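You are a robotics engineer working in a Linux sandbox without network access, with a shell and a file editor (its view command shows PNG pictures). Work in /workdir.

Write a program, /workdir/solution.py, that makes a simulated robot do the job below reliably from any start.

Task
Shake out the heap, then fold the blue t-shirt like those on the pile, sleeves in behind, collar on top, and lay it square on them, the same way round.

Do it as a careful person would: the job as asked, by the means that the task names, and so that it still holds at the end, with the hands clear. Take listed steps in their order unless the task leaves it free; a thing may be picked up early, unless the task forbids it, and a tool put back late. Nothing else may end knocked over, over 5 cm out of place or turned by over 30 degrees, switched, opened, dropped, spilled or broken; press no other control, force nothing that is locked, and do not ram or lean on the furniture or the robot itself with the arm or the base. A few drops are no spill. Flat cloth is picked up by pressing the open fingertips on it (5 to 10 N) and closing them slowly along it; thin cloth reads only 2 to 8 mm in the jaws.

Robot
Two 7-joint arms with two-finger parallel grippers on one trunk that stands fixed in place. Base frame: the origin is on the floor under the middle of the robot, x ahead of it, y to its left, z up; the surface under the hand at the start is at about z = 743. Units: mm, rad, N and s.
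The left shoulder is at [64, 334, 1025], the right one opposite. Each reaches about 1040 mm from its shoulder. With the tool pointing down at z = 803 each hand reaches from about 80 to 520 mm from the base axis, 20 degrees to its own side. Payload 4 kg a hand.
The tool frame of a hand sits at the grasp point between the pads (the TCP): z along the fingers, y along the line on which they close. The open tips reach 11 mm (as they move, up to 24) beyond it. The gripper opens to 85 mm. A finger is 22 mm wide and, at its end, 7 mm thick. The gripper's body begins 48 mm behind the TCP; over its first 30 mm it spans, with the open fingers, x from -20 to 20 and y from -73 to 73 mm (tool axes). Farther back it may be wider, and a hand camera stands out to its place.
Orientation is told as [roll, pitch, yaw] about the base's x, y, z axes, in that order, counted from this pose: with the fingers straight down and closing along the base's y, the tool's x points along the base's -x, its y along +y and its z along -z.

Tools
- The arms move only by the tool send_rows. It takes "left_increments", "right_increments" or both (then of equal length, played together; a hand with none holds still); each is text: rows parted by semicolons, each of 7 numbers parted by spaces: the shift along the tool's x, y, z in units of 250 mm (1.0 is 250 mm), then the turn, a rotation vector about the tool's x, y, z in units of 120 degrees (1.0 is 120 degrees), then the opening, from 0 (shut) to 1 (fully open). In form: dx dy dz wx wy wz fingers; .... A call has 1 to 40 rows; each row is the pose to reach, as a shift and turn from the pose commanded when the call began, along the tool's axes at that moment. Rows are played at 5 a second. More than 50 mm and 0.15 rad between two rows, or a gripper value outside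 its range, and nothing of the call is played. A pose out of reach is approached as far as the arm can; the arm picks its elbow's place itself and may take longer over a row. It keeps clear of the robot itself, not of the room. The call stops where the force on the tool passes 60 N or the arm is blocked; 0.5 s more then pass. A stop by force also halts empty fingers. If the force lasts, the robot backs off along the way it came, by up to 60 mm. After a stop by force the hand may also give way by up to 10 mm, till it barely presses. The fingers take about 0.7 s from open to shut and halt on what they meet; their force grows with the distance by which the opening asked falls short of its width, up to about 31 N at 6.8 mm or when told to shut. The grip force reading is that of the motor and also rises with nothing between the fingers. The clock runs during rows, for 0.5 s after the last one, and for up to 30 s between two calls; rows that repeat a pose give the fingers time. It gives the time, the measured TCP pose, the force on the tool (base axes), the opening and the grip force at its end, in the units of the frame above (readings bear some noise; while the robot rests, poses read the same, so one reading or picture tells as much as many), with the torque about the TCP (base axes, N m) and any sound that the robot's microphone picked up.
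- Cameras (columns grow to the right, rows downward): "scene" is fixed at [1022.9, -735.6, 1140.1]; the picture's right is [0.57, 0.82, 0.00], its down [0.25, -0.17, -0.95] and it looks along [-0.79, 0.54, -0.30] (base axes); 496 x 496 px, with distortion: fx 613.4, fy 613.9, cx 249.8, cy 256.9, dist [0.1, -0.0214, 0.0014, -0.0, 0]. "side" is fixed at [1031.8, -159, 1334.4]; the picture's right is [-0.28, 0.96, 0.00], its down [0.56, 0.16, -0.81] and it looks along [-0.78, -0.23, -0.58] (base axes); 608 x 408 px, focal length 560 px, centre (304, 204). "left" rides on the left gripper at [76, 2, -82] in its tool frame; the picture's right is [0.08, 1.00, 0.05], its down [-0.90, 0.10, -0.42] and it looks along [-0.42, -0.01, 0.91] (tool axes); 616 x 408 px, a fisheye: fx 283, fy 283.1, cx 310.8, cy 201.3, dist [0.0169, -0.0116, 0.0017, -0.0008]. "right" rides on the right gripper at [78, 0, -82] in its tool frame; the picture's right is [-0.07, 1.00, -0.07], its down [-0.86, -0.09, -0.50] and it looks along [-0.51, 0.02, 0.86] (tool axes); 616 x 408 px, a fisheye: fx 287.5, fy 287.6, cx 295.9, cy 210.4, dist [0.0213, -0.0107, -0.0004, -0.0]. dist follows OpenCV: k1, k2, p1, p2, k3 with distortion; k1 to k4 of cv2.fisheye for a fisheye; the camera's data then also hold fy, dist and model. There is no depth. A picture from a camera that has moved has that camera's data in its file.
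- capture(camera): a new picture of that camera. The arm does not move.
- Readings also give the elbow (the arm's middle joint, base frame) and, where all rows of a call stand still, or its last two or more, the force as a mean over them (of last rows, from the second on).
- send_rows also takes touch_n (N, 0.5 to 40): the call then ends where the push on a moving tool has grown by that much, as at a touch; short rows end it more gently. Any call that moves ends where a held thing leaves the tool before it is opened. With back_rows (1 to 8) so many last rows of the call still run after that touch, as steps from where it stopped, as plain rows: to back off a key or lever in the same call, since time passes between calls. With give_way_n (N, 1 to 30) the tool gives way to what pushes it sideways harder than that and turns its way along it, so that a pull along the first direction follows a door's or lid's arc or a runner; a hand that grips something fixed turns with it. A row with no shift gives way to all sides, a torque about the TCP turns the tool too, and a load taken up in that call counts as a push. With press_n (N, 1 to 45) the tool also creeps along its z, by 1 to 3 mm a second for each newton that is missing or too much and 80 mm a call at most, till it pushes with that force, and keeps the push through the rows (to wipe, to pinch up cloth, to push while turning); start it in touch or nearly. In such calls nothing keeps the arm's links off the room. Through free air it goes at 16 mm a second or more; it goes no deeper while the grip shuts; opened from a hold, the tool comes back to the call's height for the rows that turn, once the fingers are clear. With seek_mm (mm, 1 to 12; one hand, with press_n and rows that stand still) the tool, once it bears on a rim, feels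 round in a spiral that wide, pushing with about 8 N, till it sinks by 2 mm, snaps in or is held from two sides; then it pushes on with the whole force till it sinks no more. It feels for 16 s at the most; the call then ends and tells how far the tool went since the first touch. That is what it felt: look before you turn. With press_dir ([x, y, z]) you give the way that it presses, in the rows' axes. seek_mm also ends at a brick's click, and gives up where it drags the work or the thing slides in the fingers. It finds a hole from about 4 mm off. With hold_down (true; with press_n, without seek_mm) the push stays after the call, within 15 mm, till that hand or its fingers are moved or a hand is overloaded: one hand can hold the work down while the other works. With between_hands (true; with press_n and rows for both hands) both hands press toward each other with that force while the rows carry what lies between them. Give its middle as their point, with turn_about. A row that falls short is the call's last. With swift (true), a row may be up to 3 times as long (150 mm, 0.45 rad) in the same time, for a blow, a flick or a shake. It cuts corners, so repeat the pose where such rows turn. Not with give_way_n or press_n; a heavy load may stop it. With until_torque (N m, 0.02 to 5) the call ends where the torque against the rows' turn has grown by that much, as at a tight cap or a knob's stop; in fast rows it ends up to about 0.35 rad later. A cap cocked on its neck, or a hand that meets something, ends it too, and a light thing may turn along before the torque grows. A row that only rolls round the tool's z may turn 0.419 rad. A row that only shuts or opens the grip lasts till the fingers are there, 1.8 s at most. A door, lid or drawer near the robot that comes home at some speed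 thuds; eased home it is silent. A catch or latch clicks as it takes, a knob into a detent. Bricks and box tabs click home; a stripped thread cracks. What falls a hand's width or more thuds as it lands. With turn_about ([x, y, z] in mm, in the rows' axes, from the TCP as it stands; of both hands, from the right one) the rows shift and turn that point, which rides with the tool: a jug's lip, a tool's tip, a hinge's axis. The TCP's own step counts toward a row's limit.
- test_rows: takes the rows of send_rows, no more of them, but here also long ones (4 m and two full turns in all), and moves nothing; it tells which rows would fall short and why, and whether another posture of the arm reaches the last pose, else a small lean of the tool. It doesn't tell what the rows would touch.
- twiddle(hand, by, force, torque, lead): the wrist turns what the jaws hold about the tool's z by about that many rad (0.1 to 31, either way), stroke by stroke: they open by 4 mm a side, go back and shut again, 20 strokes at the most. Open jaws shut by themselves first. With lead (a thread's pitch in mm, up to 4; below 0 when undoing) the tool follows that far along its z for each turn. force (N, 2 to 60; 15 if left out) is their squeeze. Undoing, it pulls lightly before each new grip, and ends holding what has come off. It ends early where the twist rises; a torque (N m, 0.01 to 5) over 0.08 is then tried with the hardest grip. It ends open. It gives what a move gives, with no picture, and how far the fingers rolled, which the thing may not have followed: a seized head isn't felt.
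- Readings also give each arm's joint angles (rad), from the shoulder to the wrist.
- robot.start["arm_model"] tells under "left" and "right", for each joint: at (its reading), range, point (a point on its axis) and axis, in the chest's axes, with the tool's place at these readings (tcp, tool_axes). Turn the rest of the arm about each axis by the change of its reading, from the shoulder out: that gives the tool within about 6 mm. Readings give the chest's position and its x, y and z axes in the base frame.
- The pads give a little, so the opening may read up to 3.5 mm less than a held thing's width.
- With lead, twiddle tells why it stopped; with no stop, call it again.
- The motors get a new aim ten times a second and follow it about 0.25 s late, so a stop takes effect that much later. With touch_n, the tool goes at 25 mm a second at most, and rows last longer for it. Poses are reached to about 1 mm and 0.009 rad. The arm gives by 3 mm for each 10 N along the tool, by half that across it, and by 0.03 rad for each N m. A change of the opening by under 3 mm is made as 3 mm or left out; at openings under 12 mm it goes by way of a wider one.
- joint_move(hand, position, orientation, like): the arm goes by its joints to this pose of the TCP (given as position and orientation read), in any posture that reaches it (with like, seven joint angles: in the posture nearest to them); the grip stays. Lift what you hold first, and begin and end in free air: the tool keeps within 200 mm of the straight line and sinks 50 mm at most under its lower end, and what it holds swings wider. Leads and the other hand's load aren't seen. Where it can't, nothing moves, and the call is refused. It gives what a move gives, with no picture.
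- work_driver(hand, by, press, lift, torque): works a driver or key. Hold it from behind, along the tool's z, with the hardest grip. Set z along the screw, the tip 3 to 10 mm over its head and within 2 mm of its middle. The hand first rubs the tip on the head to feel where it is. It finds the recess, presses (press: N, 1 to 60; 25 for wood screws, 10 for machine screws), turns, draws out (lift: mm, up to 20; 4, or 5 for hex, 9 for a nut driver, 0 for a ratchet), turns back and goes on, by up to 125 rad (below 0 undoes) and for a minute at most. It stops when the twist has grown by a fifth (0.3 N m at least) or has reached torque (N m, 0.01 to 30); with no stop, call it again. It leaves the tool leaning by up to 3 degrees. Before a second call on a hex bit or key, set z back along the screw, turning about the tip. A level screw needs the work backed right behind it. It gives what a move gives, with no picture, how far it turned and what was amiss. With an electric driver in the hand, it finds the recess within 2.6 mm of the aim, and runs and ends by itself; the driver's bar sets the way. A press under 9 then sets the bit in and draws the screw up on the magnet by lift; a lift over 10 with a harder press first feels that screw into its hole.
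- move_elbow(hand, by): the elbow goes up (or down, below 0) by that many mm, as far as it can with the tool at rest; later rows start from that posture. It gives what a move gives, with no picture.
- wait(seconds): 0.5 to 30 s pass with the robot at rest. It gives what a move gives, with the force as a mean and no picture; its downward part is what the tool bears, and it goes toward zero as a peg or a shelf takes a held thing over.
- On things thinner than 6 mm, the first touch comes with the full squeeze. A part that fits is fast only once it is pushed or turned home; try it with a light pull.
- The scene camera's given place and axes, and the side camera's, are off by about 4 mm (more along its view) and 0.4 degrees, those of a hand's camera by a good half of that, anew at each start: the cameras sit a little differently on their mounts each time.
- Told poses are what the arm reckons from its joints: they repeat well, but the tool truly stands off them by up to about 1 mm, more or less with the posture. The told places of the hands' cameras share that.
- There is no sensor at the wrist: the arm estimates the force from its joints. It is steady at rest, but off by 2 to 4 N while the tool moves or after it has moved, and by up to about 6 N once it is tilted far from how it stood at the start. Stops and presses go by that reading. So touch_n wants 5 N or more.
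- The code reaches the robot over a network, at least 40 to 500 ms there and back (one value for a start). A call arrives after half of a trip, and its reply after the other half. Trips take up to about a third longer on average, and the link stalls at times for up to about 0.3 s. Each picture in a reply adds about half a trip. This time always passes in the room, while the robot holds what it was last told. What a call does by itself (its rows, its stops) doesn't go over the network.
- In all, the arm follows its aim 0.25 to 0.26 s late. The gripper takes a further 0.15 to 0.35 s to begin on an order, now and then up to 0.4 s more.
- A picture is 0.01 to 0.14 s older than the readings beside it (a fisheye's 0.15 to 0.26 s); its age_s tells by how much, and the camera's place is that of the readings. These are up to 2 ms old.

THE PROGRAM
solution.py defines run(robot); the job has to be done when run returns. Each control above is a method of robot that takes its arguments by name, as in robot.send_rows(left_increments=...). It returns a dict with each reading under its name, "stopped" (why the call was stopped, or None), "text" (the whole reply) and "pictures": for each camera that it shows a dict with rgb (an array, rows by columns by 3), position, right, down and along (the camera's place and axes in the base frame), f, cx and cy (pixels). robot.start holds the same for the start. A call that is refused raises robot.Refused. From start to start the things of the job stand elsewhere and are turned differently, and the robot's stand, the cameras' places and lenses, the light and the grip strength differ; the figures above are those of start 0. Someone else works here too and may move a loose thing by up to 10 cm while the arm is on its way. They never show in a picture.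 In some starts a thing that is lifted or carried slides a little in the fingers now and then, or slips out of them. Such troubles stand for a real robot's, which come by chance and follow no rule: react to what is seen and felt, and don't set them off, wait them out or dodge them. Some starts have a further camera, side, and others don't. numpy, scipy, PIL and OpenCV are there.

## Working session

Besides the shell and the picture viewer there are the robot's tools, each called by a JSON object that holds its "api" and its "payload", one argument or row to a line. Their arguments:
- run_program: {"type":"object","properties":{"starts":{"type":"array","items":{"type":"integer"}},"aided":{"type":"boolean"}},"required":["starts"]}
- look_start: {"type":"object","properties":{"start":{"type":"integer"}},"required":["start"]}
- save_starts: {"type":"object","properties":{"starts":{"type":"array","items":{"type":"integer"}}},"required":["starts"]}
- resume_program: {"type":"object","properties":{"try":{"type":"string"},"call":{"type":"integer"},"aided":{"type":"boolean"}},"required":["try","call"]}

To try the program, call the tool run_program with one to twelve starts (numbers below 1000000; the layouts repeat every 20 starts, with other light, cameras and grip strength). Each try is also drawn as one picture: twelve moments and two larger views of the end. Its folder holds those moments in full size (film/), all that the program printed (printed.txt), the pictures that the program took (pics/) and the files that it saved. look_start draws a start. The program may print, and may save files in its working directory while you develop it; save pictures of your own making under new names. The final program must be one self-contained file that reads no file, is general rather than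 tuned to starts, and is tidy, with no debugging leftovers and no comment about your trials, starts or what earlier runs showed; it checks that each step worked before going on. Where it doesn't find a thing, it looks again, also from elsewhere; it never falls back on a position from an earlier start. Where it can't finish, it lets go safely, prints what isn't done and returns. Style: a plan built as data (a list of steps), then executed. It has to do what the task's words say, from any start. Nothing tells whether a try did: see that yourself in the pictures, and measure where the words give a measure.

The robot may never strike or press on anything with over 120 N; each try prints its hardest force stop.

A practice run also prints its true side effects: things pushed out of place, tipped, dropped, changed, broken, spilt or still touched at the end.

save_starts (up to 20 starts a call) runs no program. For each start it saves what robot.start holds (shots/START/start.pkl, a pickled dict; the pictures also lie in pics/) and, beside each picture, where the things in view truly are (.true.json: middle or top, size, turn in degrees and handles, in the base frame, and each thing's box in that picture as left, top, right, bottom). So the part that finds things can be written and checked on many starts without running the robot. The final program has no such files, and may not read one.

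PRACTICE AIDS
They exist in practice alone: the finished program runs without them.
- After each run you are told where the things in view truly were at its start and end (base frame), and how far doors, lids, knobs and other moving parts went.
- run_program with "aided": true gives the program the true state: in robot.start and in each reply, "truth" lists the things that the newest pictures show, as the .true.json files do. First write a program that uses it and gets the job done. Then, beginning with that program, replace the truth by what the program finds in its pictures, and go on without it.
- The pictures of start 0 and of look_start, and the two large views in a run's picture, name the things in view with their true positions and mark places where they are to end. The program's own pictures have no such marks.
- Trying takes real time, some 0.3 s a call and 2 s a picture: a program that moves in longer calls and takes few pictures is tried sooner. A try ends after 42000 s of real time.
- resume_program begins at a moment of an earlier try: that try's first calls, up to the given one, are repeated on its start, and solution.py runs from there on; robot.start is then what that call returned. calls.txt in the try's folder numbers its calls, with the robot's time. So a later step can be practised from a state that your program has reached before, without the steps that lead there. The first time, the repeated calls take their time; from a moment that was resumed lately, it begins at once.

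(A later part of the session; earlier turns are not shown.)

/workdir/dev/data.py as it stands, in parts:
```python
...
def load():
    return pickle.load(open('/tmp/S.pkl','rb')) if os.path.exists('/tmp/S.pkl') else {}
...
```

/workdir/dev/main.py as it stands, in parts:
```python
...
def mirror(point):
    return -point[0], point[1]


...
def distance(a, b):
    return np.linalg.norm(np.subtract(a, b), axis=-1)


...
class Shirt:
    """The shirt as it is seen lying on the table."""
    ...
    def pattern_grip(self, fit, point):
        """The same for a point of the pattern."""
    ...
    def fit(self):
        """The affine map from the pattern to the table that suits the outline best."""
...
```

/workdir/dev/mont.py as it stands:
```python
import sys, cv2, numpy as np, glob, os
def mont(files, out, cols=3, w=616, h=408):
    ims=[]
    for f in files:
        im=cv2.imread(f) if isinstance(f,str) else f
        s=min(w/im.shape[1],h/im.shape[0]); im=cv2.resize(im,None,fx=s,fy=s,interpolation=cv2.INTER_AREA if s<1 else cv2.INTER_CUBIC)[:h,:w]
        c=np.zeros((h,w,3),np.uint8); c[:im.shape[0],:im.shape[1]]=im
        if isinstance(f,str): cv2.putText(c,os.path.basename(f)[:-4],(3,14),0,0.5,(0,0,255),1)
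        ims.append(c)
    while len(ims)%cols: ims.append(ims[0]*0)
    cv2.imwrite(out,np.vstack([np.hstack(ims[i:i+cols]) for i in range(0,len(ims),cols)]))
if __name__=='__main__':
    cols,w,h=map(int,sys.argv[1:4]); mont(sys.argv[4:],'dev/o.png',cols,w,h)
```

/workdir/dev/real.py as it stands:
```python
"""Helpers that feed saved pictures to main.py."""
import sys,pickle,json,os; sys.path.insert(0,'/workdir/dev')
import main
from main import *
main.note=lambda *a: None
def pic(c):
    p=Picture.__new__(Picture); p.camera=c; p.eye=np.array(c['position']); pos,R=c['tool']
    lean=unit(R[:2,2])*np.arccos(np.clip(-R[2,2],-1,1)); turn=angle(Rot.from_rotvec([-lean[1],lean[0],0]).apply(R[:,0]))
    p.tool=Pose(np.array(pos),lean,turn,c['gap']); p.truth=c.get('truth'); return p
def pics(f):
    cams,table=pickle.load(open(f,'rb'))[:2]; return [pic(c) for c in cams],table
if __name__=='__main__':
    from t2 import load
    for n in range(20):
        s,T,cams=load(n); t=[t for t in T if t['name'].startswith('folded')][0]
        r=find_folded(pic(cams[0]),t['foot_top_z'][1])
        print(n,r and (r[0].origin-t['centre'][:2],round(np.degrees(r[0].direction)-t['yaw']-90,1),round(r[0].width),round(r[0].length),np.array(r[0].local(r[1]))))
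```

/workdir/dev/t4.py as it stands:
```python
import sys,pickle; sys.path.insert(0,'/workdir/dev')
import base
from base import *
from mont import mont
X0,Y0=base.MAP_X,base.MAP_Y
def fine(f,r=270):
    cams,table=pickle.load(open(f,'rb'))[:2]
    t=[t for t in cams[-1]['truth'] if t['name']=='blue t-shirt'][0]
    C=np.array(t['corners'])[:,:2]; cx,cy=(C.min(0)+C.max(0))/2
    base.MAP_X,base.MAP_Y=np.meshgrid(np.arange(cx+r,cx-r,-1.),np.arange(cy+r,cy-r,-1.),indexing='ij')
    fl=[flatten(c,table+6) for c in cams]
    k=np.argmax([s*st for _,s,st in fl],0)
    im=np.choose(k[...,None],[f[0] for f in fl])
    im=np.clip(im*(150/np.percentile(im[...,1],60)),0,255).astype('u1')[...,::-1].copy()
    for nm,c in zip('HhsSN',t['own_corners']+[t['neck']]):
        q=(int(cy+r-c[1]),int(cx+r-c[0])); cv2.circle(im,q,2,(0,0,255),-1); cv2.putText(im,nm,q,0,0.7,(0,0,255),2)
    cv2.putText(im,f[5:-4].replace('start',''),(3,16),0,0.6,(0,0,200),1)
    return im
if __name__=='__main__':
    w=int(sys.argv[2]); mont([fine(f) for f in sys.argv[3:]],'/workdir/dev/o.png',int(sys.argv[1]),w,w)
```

```bash
cd /workdir && sed -n 1,22p runs/011_start11/log.txt | cut -c1-200; echo; sed -n 1,22p runs/012_start11/log.txt | cut -c1-200; echo; grep -n -A22 'HOLD 0' runs/016_start22/log.txt | tail -24 | cut -c1-200
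```

```text
look     t=208.2 real=2 l:[430, 60, 1069] e[-0.2, -0.1, 0.0] F[1.1, -0.9, 0.7] w85.0 r:[414, -710, 1079] e[1.0, -0.7, 0.3] F[1.9, -0.4, 0.9] w82.9 
look     t=210.7 real=4 l:[430, 60, 1069] e[-0.3, 0.4, 0.0] F[1.2, 0.5, 0.2] w85.0 r:[396, -416, 1078] e[-0.6, 0.0, -1.1] F[2.1, -2.1, 0.8] w82.9 
look     t=213.5 real=6 l:[430, 60, 1069] e[0.1, 0.1, 0.0] F[0.3, -0.2, 1.2] w85.0 r:[648, -504, 1079] e[0.3, 0.2, 0.2] F[-0.3, -0.1, 0.4] w82.9 
truth 1 [[737.0, -349.0, 751.0], [719.0, -623.0, 769.0], [458.0, -700.0, 745.0], [473.0, -361.0, 755.0]] [383.0, -457.0, 749.0] 0.82 781.0 area 122424
fit 4.212142481835674 [[0.05, 0.97], [-0.9, 0.07], [770.81, -490.95]]
over     t=217.7 real=9 l:[422, -341, 797] e[-1.4, 0.7, -1.4] F[-1.0, 0.0, 0.1] w36.4 r:[412, -582, 796] e[1.0, -0.5, -0.0] F[-1.0, -2.1, 1.1] w35.7 
pinch    t=220.6 real=25 l:[425, -341, 766] e[1.2, -0.1, 2.2] F[1.0, -1.1, 3.8] w2.1 r:[414, -583, 765] e[2.0, -1.1, 2.6] F[2.6, -0.8, 6.6] w2.4 
lift2    t=225.7 real=57 l:[769, -380, 1189] e[-1.3, 1.7, 0.3] F[-3.0, 0.7, -0.3] w2.1 r:[768, -632, 1190] e[-1.5, -2.2, 1.3] F[0.3, -0.9, 0.4] w2.4 
lay2     t=230.3 real=86 l:[385, -381, 772] e[0.4, -0.0, -1.0] F[0.8, 0.0, 1.5] w2.1 r:[386, -630, 772] e[1.0, 0.2, -0.4] F[0.9, -1.1, 1.1] w2.4 
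drop     t=233.3 real=94 l:[385, -380, 881] e[-0.3, 0.9, -2.1] F[-1.4, -0.2, 1.3] w55.3 r:[385, -632, 882] e[0.4, -1.3, -0.3] F[2.6, 0.6, 0.0] w54.9 
look     t=237.3 real=96 l:[428, 60, 1068] e[-2.3, -0.2, -0.7] F[1.7, 1.0, 1.1] w85.0 r:[412, -711, 1078] e[-0.7, -1.7, -0.6] F[1.8, 0.1, -0.4] w85.0 
look     t=239.9 real=98 l:[428, 60, 1068] e[-2.3, 0.0, -0.9] F[0.0, -1.2, 0.2] w85.0 r:[396, -418, 1078] e[-0.6, -1.4, -0.6] F[2.1, -1.0, 0.0] w85.0 
look     t=243.2 real=100 l:[428, 60, 1068] e[-2.1, 0.1, -0.7] F[-0.3, 1.3, -0.2] w85.0 r:[647, -506, 1079] e[-0.4, -1.6, -0.1] F[0.8, 0.0, 0.3] w85.0 
truth 2 [[780.0, -369.0, 753.0], [757.0, -668.0, 757.0], [433.0, -744.0, 751.0], [456.0, -272.0, 744.0]] [350.0, -500.0, 750.0] 0.94 760.0 area 142140
fit 1.9987736212096558 [[0.07, 1.01], [-0.98, 0.05], [769.3, -517.82]]
over     t=246.9 real=103 l:[428, 60, 1068] e[-2.2, 0.2, -0.7] F[-0.5, 1.5, 2.0] w85.0 r:[478, -275, 797] e[0.6, -1.0, 0.3] F[2.2, -1.1, 0.8] w38.5 
pinch    t=249.3 real=114 l:[428, 60, 1068] e[-2.3, 0.1, -0.6] F[-0.6, 1.8, 2.0] w85.0 r:[478, -274, 765] e[0.1, -0.1, 2.5] F[0.2, -2.0, 5.3] w2.8 
fold     t=254.9 real=153 l:[428, 60, 1068] e[-2.2, 0.1, -0.7] F[-0.4, 0.2, 0.9] w85.0 r:[450, -529, 781] e[0.3, -0.0, 0.7] F[2.1, 0.6, 2.6] w2.8 
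off      t=257.1 real=167 l:[428, 60, 1068] e[-2.2, 0.0, -0.7] F[-0.2, 0.0, 0.5] w85.0 r:[448, -564, 852] e[-0.0, 0.2, 1.6] F[2.2, -0.4, 0.8] w29.7 
look     t=261.0 real=171 l:[428, 60, 1068] e[-2.2, 0.1, -0.7] F[0.3, -2.4, -0.4] w85.0 r:[412, -709, 1080] e[-0.6, 0.4, 1.1] F[2.1, -0.3, 0.7] w85.0 
look     t=263.4 real=173 l:[428, 60, 1068] e[-2.2, 0.2, -0.8] F[1.9, -1.4, 0.6] w85.0 r:[396, -416, 1080] e[-0.5, 0.7, 1.0] F[1.6, -2.2, -0.3] w85.0 
look     t=266.1 real=175 l:[428, 60, 1068] e[-2.2, 0.3, -0.4] F[2.7, 0.4, 0.0] w85.0 r:[647, -504, 1079] e[-0.0, 0.3, 0.6] F[1.7, -0.7, 0.4] w85.0 

look     t=208.2 real=2 l:[430, 60, 1069] e[-0.2, -0.1, 0.0] F[1.1, -0.9, 0.7] w85.0 r:[414, -710, 1079] e[1.0, -0.7, 0.3] F[1.9, -0.4, 0.9] w82.9 
look     t=210.7 real=4 l:[430, 60, 1069] e[-0.3, 0.4, 0.0] F[1.2, 0.5, 0.2] w85.0 r:[396, -416, 1078] e[-0.6, 0.0, -1.1] F[2.1, -2.1, 0.8] w82.9 
look     t=213.6 real=6 l:[430, 60, 1069] e[-0.1, 0.3, 0.2] F[0.9, 0.7, 1.7] w85.0 r:[648, -504, 1079] e[0.7, 0.3, 0.0] F[0.1, 0.0, 0.0] w82.9 
truth 1 [[737.0, -349.0, 751.0], [719.0, -623.0, 769.0], [458.0, -700.0, 745.0], [473.0, -361.0, 755.0]] [383.0, -457.0, 749.0] 0.82 781.0 area 122572
fit 4.162280916006021 [[0.05, 0.97], [-0.9, 0.07], [771.21, -490.2]]
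over     t=217.7 real=9 l:[422, -341, 796] e[-1.3, 0.8, -2.2] F[-0.3, 0.3, -0.4] w36.4 r:[412, -583, 796] e[0.8, -0.7, -0.2] F[-1.4, -2.0, 0.3] w36.0 
pinch    t=220.7 real=28 l:[424, -341, 766] e[0.3, 0.3, 2.2] F[1.2, -0.9, 2.7] w2.1 r:[413, -583, 765] e[1.9, -1.3, 2.7] F[2.3, -0.3, 4.1] w2.4 
lift     t=225.4 real=59 l:[694, -299, 1192] e[0.0, -0.7, 0.8] F[-2.3, -0.3, -0.2] w2.1 r:[812, -525, 1197] e[1.2, -0.7, -0.5] F[0.2, -1.1, 0.3] w2.4 
lay      t=230.7 real=91 l:[348, -493, 768] e[-0.3, 1.0, 0.2] F[0.3, 0.1, 0.1] w2.1 r:[471, -723, 773] e[1.3, -0.8, 0.6] F[0.5, -0.6, 1.0] w2.4 
off      t=236.2 real=124 l:[346, -494, 771] e[28.4, 15.9, -74.7] F[-2.2, 2.1, -1.8] w30.1 r:[454, -732, 785] e[14.1, 7.1, -65.1] F[2.8, -1.1, 0.2] w30.4 
   off by left 81 [1.48, 1.384, 0.344, 0.541, 0.309, 0.738, -0.583]
   off by right 67 [-0.744, 0.911, 0.475, 1.506, -0.944, 1.028, 0.567]
look     t=240.9 real=127 l:[428, 60, 1066] e[-1.8, 0.1, -2.3] F[0.3, 0.2, -0.4] w85.0 r:[412, -710, 1078] e[-0.9, -0.2, -0.3] F[1.5, -0.5, 0.2] w85.0 
look     t=243.4 real=129 l:[428, 60, 1066] e[-1.8, 0.2, -2.3] F[0.8, 0.5, -0.8] w85.0 r:[396, -417, 1079] e[-0.6, -0.1, -0.2] F[0.9, 0.3, -0.4] w85.0 
look     t=245.9 real=131 l:[428, 60, 1067] e[-1.8, 0.2, -2.1] F[1.6, 0.7, 0.4] w85.0 r:[647, -506, 1079] e[-0.1, -1.0, 0.1] F[0.7, 0.3, -0.5] w85.0 
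truth 2 [[698.0, -297.0, 741.0], [822.0, -583.0, 752.0], [576.0, -790.0, 750.0], [396.0, -375.0, 743.0]] [385.0, -619.0, 751.0] 0.92 766.0 area 138820
fit 2.867962350482045 [[-0.42, 0.93], [-0.88, -0.41], [760.43, -440.02]]
over     t=249.6 real=134 l:[428, 60, 1067] e[-1.8, 0.1, -2.2] F[1.2, 0.7, -0.1] w85.0 r:[384, -387, 796] e[-0.4, -0.5, -0.1] F[0.3, -0.7, -0.3] w38.1 
pinch    t=252.1 real=147 l:[428, 60, 1067] e[-1.9, 0.2, -2.2] F[0.8, 0.6, 0.3] w85.0 r:[385, -387, 765] e[0.3, -0.5, 2.6] F[0.8, -1.0, 7.2] w2.8 
fold     t=255.1 real=166 l:[428, 60, 1067] e[-1.8, 0.2, -2.1] F[0.8, 0.1, -0.8] w85.0 r:[473, -600, 781] e[0.4, 0.7, 0.4] F[0.3, -0.2, 1.0] w2.8 
off      t=257.1 real=179 l:[428, 60, 1067] e[-1.8, 0.1, -2.2] F[0.6, 0.1, -1.0] w85.0 r:[487, -633, 850] e[-0.2, 0.2, -0.0] F[1.6, -0.7, 1.4] w30.1 
look     t=261.0 real=182 l:[428, 60, 1066] e[-1.8, 0.1, -2.3] F[0.9, 0.3, -1.2] w85.0 r:[413, -709, 1079] e[0.4, 0.9, 0.6] F[1.6, -0.6, 1.2] w85.0 

157-pair [ 360.7 -358.6] [ 474.9 -561.9] 29.32 (0.12 -1.06) (0.00 -1.06)
158:HOLD 0 1
159-room [ 370.  -345.3] 799.24 32.06
160-  361 R2812 l[361, -359, 769] e1 F1.5 w36.5 J0.0 r[475, -562, 769] e1 F0.1 w36.5 J-0.3 
161-  363 R2845 l[361, -359, 734] e3 F5.4 w2.1 J0.0 r[475, -562, 734] e3 F4.0 w3.2 J-0.3 
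162-  368 R2918 l[560, -241, 1271] e1 F0.1 w2.1 J0.3 r[672, -446, 1271] e1 F-1.8 w3.2 J-0.8 
163-width 250
164-  369 R2934 l[560, -241, 1271] e1 F0.0 w2.1 J0.3 r[680, -461, 1271] e1 F-1.1 w3.2 J-0.8 
165-  377 R3049 l[560, -241, 1181] e1 F0.7 w2.1 J0.4 r[680, -461, 1181] e1 F1.3 w3.2 J-0.8 
166-  383 R3133 l[370, -345, 744] e1 F-0.5 w2.1 J0.1 r[490, -565, 744] e1 F0.1 w3.2 J-0.4 
167-  385 R3151 l[363, -349, 834] e1 F0.1 w35.9 J0.0 r[483, -569, 834] e0 F-1.2 w35.9 J-0.4 
168-  390 R3154 l[464, 294, 1034] e1 F0.3 w85.1 J0.3 r[519, -37, 1064] e1 F-0.9 w85.1 J-0.1 
169-  392 R3157 l[464, 294, 1034] e1 F0.5 w85.1 J0.3 r[515, -188, 1064] e0 F-0.9 w85.1 J-0.0 
170-pile [552.5 -15.7] 12.82 176.17 214.63 780.40 [  2.9 -20.5]
171-  395 R3160 l[464, 294, 1034] e1 F0.2 w85.1 J0.3 r[555, -362, 1064] e0 F-0.3 w85.1 J0.0 
172-  398 R3162 l[464, 294, 1034] e1 F0.4 w85.1 J0.3 r[429, -274, 1064] e0 F0.2 w85.1 J0.0 
173-  400 R3164 l[464, 294, 1034] e1 F0.1 w85.1 J0.3 r[396, -407, 1064] e0 F0.0 w85.1 J0.0 
174-  404 R3167 l[464, 294, 1034] e1 F-0.2 w85.1 J0.3 r[636, -224, 1064] e1 F-1.3 w85.1 J-0.0 
175- truth map 10 [[710, -154, 736], [781, -429, 747], [565, -497, 751], [398, -229, 734], [400, -470, 736]] 0.89 760.00
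176-fit 10 6.00 0.94 False 25.90 -227.90 181.35 [101.1  98.6]
177-SETBACK the shirt does not come to lie flat
178-  407 R3171 l[464, 294, 1134] e1 F-0.3 w45.2 J0.2 
179-  409 R3172 l[464, 294, 1034] e0 F-0.5 w85.1 J0.3 
180-  411 R3174 r[636, -224, 1164] e0 F-0.1 w45.2 J-0.0 
```

```bash
cd /workdir && sed -n 71,100p dev/e9.py; sed -n 95,135p dev/job.py; sed -n 81,100p dev/fold.py; grep -n -A25 'def hang\|def bar\|def two' dev/job.py | head -50
```

```text
def lay_shoulders(j, A, neck, facing):
    j.pinch(shoulder_poses(j, A, 122))
    p = Pair(j.arms); p.width += 8
    d = heading(facing); z = j.table
    p.go([p.at(p.centre + d * 60, z + 200, p.facing), p.at(neck + d * 330, z + 470, facing), p.at(neck + d * 440, z + 440, facing)], rest=3, tag='lift')
    j.eyes.shot('side')
    p.go([p.at(neck + d * s, z + h, facing, k) for s, h, k in ((230, 190, 0), (85, 28, 0.3), (45, 12, 0.4))], tag='lay')
    p.go([p.at(neck + d * s, z + h, facing, 0.4, 30) for s, h in ((45, 12), (25, 25), (10, 90))], tag='off')


def strip_ends(j, A, v, probe, sign, half, inset):
    P = points(j.mask)
    ax = unit(A[1]); lat = across(ax)
    o = place(A, 0, 0)
    band = P[abs((P - o) @ ax - probe) < 12] @ lat
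    mid = o + ax * v
    mid = mid + lat * ((band.min() + band.max()) / 2 - mid @ lat)
    note('strip', v, band.max() - band.min())
    half = min(half, (band.max() - band.min()) / 2 - 16)
    return sorted((edge_point(P, mid + lat * s * half, ax * sign) - ax * sign * inset for s in (1, -1)), key=lambda p: -p[1])


def cross_fold(j, A):
    ax = unit(A[1]); z = j.table
    hem = strip_ends(j, A, 0, 40, -1, 72, 23)
    top = j.top = np.mean(strip_ends(j, A, 405, 375, 1, 25, 0), 0)
    qs = {h: j.grasp_pose(h, p, ax, 32, slack=0.3) for h, p in zip(HANDS, hem)}
    note(hem, top, qs)
    j.pinch(qs)
    j.eyes.shot('right')
    def spread(self, qs):
        a = self.arms
        self.pinch(qs)
        d = a.pose['left'].p[:2] - a.pose['right'].p[:2]
        width = np.linalg.norm(d)
        turns = {h: a.pose[h].turn + wrap(np.pi / 2 - angle(d)) for h in HANDS}
        def both(x, z, w):
            yl = self.free - 50
            return {h: a.easy(h, [x, y, self.table + z], turn=turns[h]) for h, y in zip(HANDS, (yl, yl - w))}
        top = both(560, 480, width - 15)
        a.move({h: [a.easy(h, a.pose[h].p + UP * 150, turn=a.pose[h].turn), top[h]] for h in HANDS}, tag='lift2')
        a.move({'right': both(560, 480, 540)['right']}, step=8, touch_n=5, tag='stretch')
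        width = a.pose['left'].p[1] - a.pose['right'].p[1] - 12
        note('width', width)
        a.play({h: [both(560, 480 + dz, width)[h] for dz in (-60, 0, -60, 0, -30)] for h in HANDS}, swift=True, tag='shake')
        self.eyes.shot('scene'); self.eyes.shot('right')
        way = [both(770, 420, width), both(600, 220, width), both(410, 45, width)]
        a.move({h: [w[h] for w in way] for h in HANDS}, tag='lay2')
        self.let_go(HANDS)

    def tip_pose(self, h, P, tip):
        near = P[np.linalg.norm(P - tip, axis=1) < 45]
        d = unit(near.mean(0) - tip)
        return self.grasp_pose(h, tip + d * 20, across(d))

    def begin(self):
        a = self.arms
        T = {t['name']: t for t in self.robot.start['truth']}
        self.set_pile(T['pile board']['centre'][:2], T['pile board']['yaw'])
        a.move({'left': self.park(), 'right': a.easy('right', [480, -720, 800], gap=0)})
        a.move({'right': a.easy('right', [480, -720, 730], gap=0)}, step=4, touch_n=6, tag='touch')
        self.table = a.last['right_position'][2] - 24
        note('table', self.table, T['pile board']['foot_top_z'])

    def set_pile(self, c, yaw):
        self.pile = np.array(c, float)
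        self.pile_dir = np.radians(yaw + 90)
        self.free = self.pile[1] - 140 * abs(np.sin(self.pile_dir)) - 115 * np.cos(self.pile_dir)

    def resume(self):
        T = {t['name']: t for t in self.eyes.shot('left')['truth']}
def lay_toward(j, qs, end):
    a = j.arms
    j.pinch(qs)
    j.eyes.shot('right')
    d = a.pose['left'].p[:2] - a.pose['right'].p[:2]
    width = np.linalg.norm(d) + 8
    turns = {h: a.pose[h].turn + wrap(np.pi / 2 - angle(d)) for h in HANDS}
    def both(x, z, w):
        yl = j.free - 100
        return {h: a.easy(h, [x, y, j.table + z], turn=turns[h]) for h, y in zip(HANDS, (yl, yl - w))}
    way = [both(500, 200, width), both(660, 470, width), both(770, 450, width)]
    a.move({h: [w[h] for w in way] for h in HANDS}, tag='lift2')
    j.eyes.shot('scene'); j.eyes.shot('side')
    way = [both(570, 210, width), both(end + 40, 50, width), both(end, 34, width)]
    a.move({h: [w[h] for w in way] for h in HANDS}, tag='lay2')
    j.let_go(HANDS)
```

```bash
cd /workdir && python3 dev/t4.py 8 240 $(for s in 0 1 2 3 4 5 6 7 8 11 13 19; do ls runs/006_start$s/map*.pkl | tail -4; done)
```

```text
(no output)
```

View /workdir/dev/o.png

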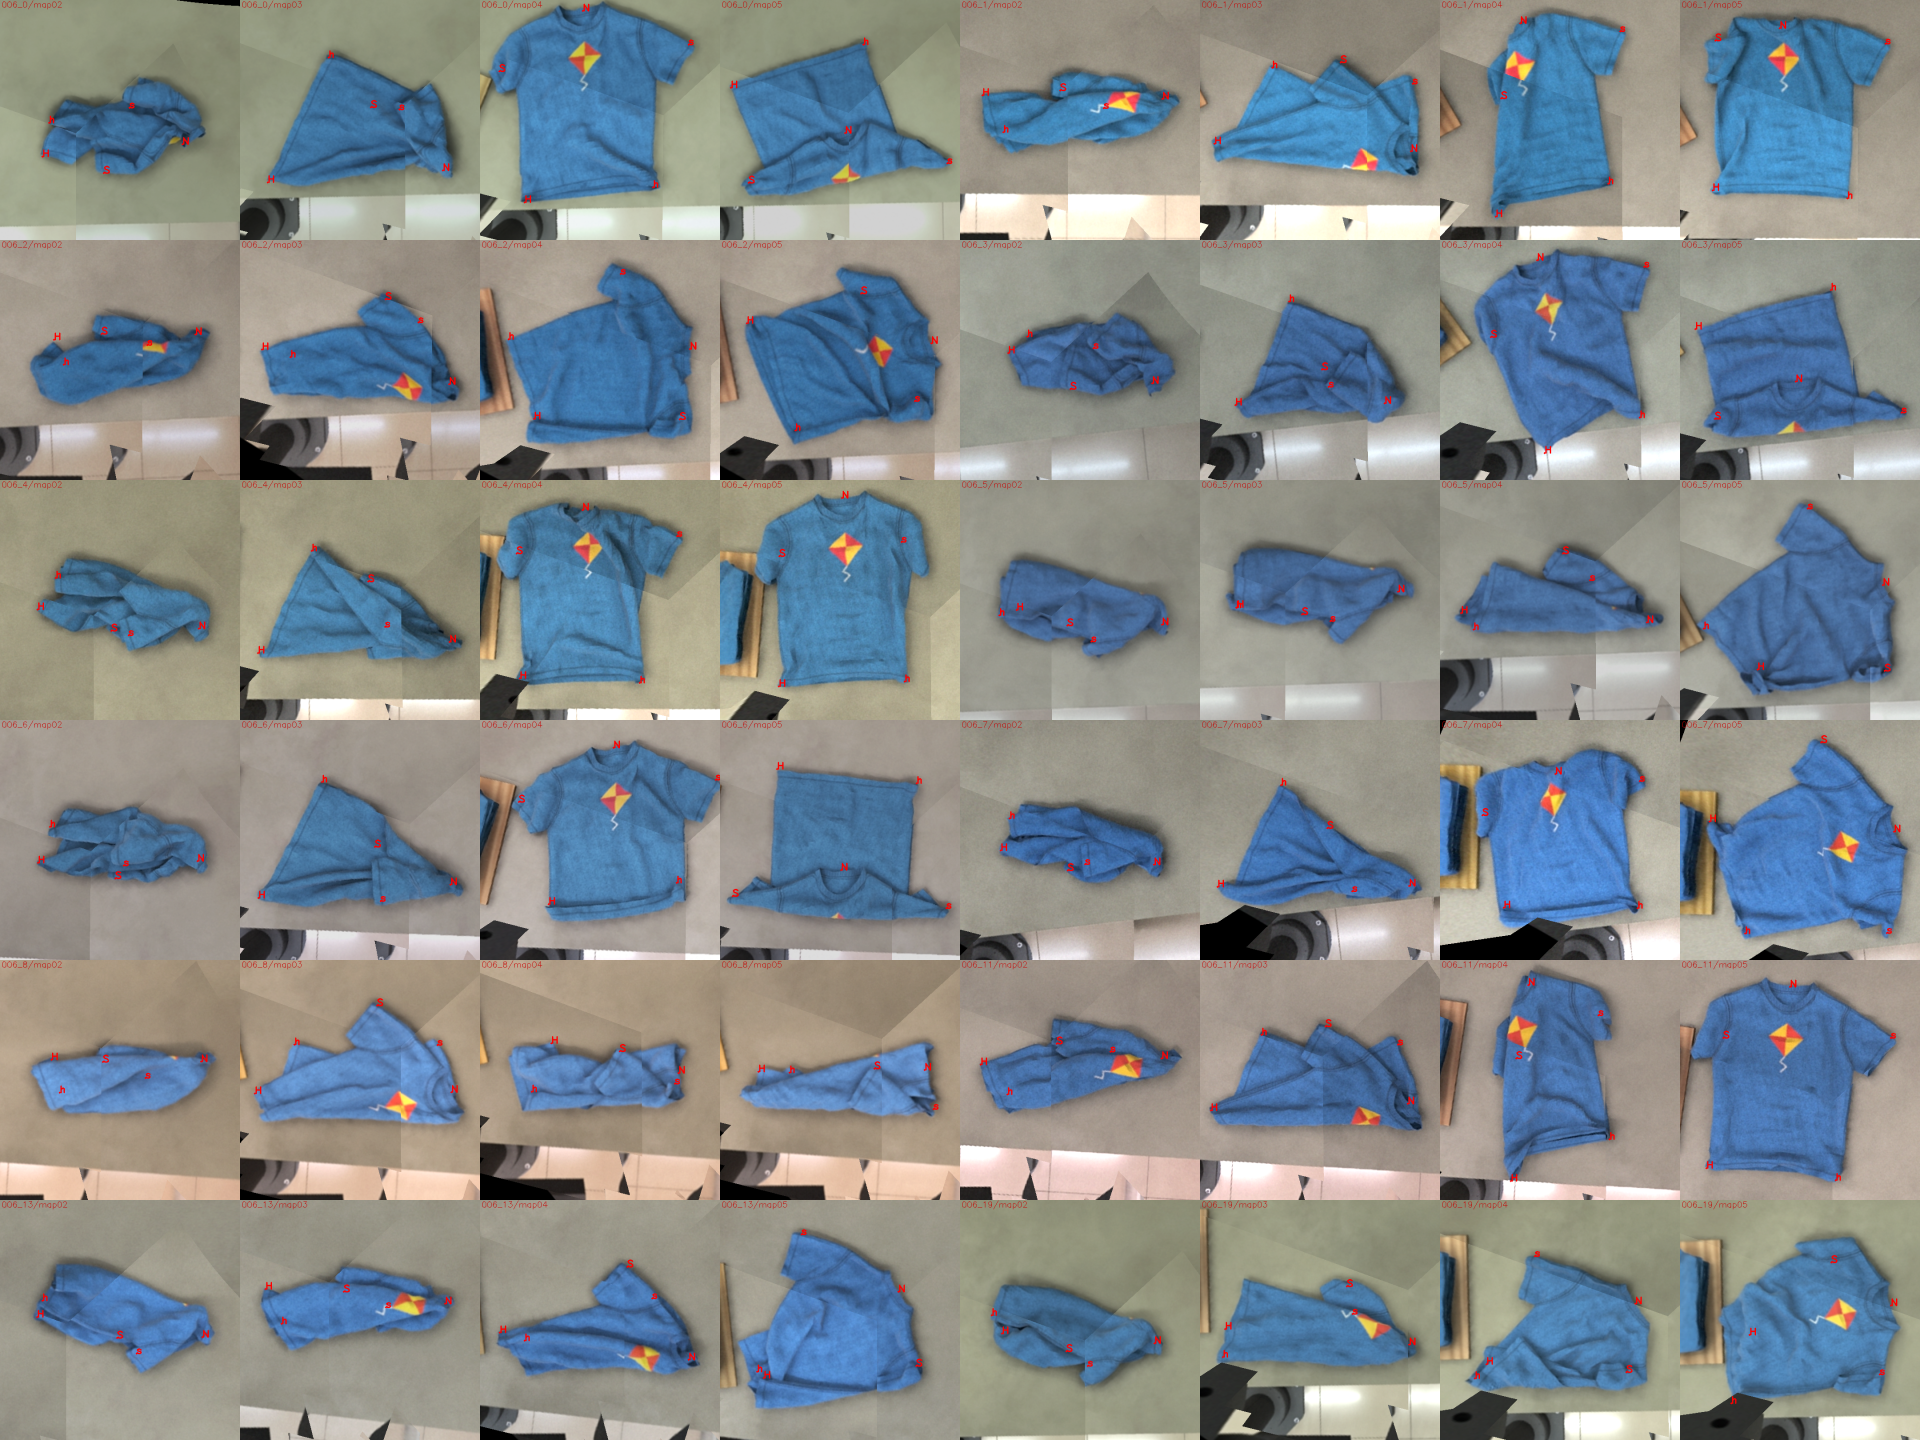

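```bash
cd /workdir && cat dev/data.py; python3 - <<'E'
import re,glob,numpy as np
L=[];R=[]
for f in glob.glob('runs/016*/log.txt'):
    t=open(f).read().split('\n')
    for i,l in enumerate(t):
        if l.startswith('HOLD') and 'trail' not in l and i+3<len(t):
            m=re.findall(r'F(-?[\d.]+) w([\d.]+)',t[i+3])
            if len(m)==2: L.append([float(x) for x in m[0]]); R.append([float(x) for x in m[1]])
for A in (L,R): print(np.percentile(A,[0,10,50,90,100],axis=0).T.round(1))
E
cat > dev/t7.py <<'E'
import sys; sys.path.insert(0,'/workdir/dev')
from data import load
import main as M, numpy as np
for k,(mask,colour,t) in load().items():
    s=M.Shirt(mask,colour.astype(float))
    if s.openness<0.6: continue
    f=s.fit()
    if f.misfit>19: continue
    C=np.array(t['own_corners'])[:,:2]; N=np.array(t['neck'])[:2]
    def g(p):
        try: return s.pattern_grip(f,p)[0]
        except M.Setback: return np.zeros(2)
    hem=[M.distance(C[:2],g(p)).min() for p in (M.HEM,M.mirror(M.HEM))]
    sh=[M.distance(N,g(p)) for p in (M.SHOULDER,M.mirror(M.SHOULDER))]
    print(f'{f.misfit:5.1f} a{s.openness:.2f} {"U" if s.face_up else "d"} hem {hem[0]:3.0f} {hem[1]:3.0f} sh {sh[0]:3.0f} {sh[1]:3.0f}',str(k).replace('start','').replace('/workdir/runs/','').replace('.pkl',''))
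E
ls -la /tmp/S.pkl; python3 dev/t7.py | sort -n | uniq -w 40 | paste - -
```

```text
"""data.py RUNS... : adds the surveyed shirts of these runs to /tmp/S.pkl"""
import sys,glob; sys.path.insert(0,'/workdir/dev')
from real import *
def shirt_of(f):
    P,table=pics(f); n=int(f.split('start')[1].split('/')[0])%20
    T=[t for t in json.load(open(f'/workdir/shots/{n}/pics/000_left.true.json'))['things'] if t['name'].startswith('folded')][0]
    fr=Frame(T['centre'][:2],np.radians(T['yaw']+90)); box=Box(np.array([fr.place(a*88,b*108) for a in(1,-1) for b in(1,-1)]),fr.direction)
    t=[t for p in P for t in (p.truth or []) if t['name']=='blue t-shirt']
    col,steep=mosaic([p.flatten(table+6,Pile(box,table+45,None)) for p in P])
    motif=ndimage.binary_dilation(is_motif(col)&(box.beyond(MAP)>47)&(MAP_X>330),iterations=2)
    m=patches(ndimage.binary_fill_holes(is_blue(col)|motif),3000)
    return m and (m[0],col.astype('f2'),t[-1] if t else None)
def load():
    return pickle.load(open('/tmp/S.pkl','rb')) if os.path.exists('/tmp/S.pkl') else {}
if __name__=='__main__':
    D=load()
    for r in sys.argv[1:]:
        for f in sorted(glob.glob(f'/workdir/runs/{r}*/map*.pkl')):
            k=f[14:-4].replace('start','').replace('map','')
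            if k not in D:
                s=shirt_of(f)
                if s: D[k]=s
    pickle.dump(D,open('/tmp/S.pkl','wb')); print(len(D))
[[-2.3 -0.1  2.3  4.2  6. ]
 [ 1.9  2.2  3.6  4.8  7.6]]
[[ 0.4  2.3  4.6  6.8 10.1]
 [ 1.9  2.9  4.   5.6  7.5]]
-rw-r--r-- 1 agent agent 495693923 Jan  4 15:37 /tmp/S.pkl
  2.1 a1.01 d hem  11  10 sh 128 129 010_11/02	  2.8 a0.99 d hem  13  15 sh 129 128 011_11/02
  3.6 a0.97 U hem  17  19 sh 123 123 006_0/04	  3.7 a0.97 U hem  18  21 sh 124 124 006_11/05
  3.8 a0.97 U hem  17  21 sh 122 126 007_11/01	  5.9 a0.89 U hem  16  22 sh 116 119 006_4/05
  6.0 a0.89 d hem  18  16 sh 119 132 016_21/05	  6.0 a0.94 d hem  31  20 sh 127 124 016_22/10
  6.2 a0.91 d hem  37  18 sh 117 119 016_22/09	  6.5 a0.86 d hem  18  12 sh 100 146 016_24/20
  6.7 a0.86 d hem  24  31 sh 121 127 010_11/01	  6.8 a0.85 d hem  22  30 sh 121 126 007_11/02
  6.8 a0.86 d hem  23  30 sh 121 126 011_11/01	  6.8 a0.90 d hem  12  20 sh 123 131 016_23/10
  6.9 a0.87 U hem  28  27 sh 127 126 006_6/04	  7.9 a0.89 U hem  23  16 sh 138 105 006_1/05
  8.3 a0.89 U hem  10  21 sh 123 118 006_7/05	  8.4 a0.79 d hem  11  31 sh 125  89 011_11/04
  8.8 a0.80 U hem  12  21 sh  93 146 006_2/05	  9.0 a0.77 d hem  10  38 sh 140  61 010_11/04
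  9.1 a0.76 d hem   1  11 sh  96 107 016_24/08	  9.1 a0.80 d hem  13  22 sh 130  89 011_11/03
  9.2 a0.85 U hem  13  10 sh  87 159 016_24/06	  9.3 a0.80 d hem  11  17 sh 138  76 010_11/03
  9.5 a0.84 d hem  26  16 sh 133 108 016_22/08	  9.6 a0.80 U hem  16  27 sh 112 135 006_7/04
  9.6 a0.82 d hem  20  19 sh 149  81 016_23/09	  9.7 a0.82 U hem  22  27 sh 112 118 006_3/04
  9.7 a0.83 U hem  20  13 sh 100 117 006_4/04	  9.8 a0.77 d hem  15  25 sh  54 142 016_24/07
  9.8 a0.80 U hem  34  24 sh 103 139 016_23/06	  9.9 a0.78 U hem  22  26 sh  56 153 016_21/06
  9.9 a0.79 U hem  11  12 sh  82 165 016_36/05	 10.0 a0.83 U hem  14  21 sh  98 152 016_24/05
 10.1 a0.73 d hem  21  23 sh 155 156 006_6/05	 10.3 a0.78 U hem  13  27 sh  88 163 016_24/22
 10.6 a0.73 d hem   7  18 sh 110 141 016_36/07	 10.6 a0.76 U hem   9  36 sh 137 105 016_23/05
 10.9 a0.81 d hem  18  38 sh 139  93 006_2/04	 11.0 a0.72 d hem  11   4 sh  22 208 016_24/09
 11.6 a0.74 U hem   8  23 sh  78 144 016_21/07	 11.6 a0.82 d hem  17  14 sh 119 104 016_24/18
 12.2 a0.72 d hem  17  18 sh 215 113 016_36/14	 12.2 a0.76 U hem  15  36 sh  73 157 016_24/21
 12.8 a0.73 d hem  14  13 sh 178  71 016_23/08	 12.8 a0.77 d hem  21   5 sh  93 152 016_36/06
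 13.3 a0.76 U hem  16  15 sh 127 134 016_24/19	 13.3 a0.83 U hem  11  15 sh 107 176 016_36/15
 13.6 a0.82 U hem  18  15 sh 101 125 016_21/08	 13.8 a0.71 U hem  19  13 sh 153  78 016_30/11
 14.0 a0.80 d hem  12  37 sh 139  89 006_5/05	 14.4 a0.75 U hem  19  21 sh 152 141 016_21/09
 14.7 a0.65 d hem  21  41 sh  62 135 016_23/07	 14.7 a0.76 U hem  39  66 sh 120 108 006_19/05
 14.9 a0.75 d hem  29  30 sh 130 114 016_30/10	 15.0 a0.77 d hem  11  48 sh 158  45 016_22/07
 16.2 a0.67 U hem  16  14 sh 180 140 006_0/05	 16.5 a0.70 U hem  14  16 sh 135  87 006_1/04
 16.5 a0.74 d hem 255  52 sh  32 182 006_13/05	 17.0 a0.61 U hem  28  24 sh 126  68 016_22/05
 17.1 a0.63 U hem  17  17 sh 120  75 016_22/06	 17.2 a0.66 U hem  27  24 sh 170 153 006_3/05
 17.3 a0.65 U hem  45  12 sh 136  49 016_30/09	 18.1 a0.61 U hem  22  20 sh 110 106 006_11/04
 18.3 a0.61 U hem  12  32 sh 1069  82 016_31/04	 18.5 a0.72 U hem   5 190 sh 129  93 016_24/13
 18.9 a0.67 U hem   1 197 sh 133  80 016_24/12	
```

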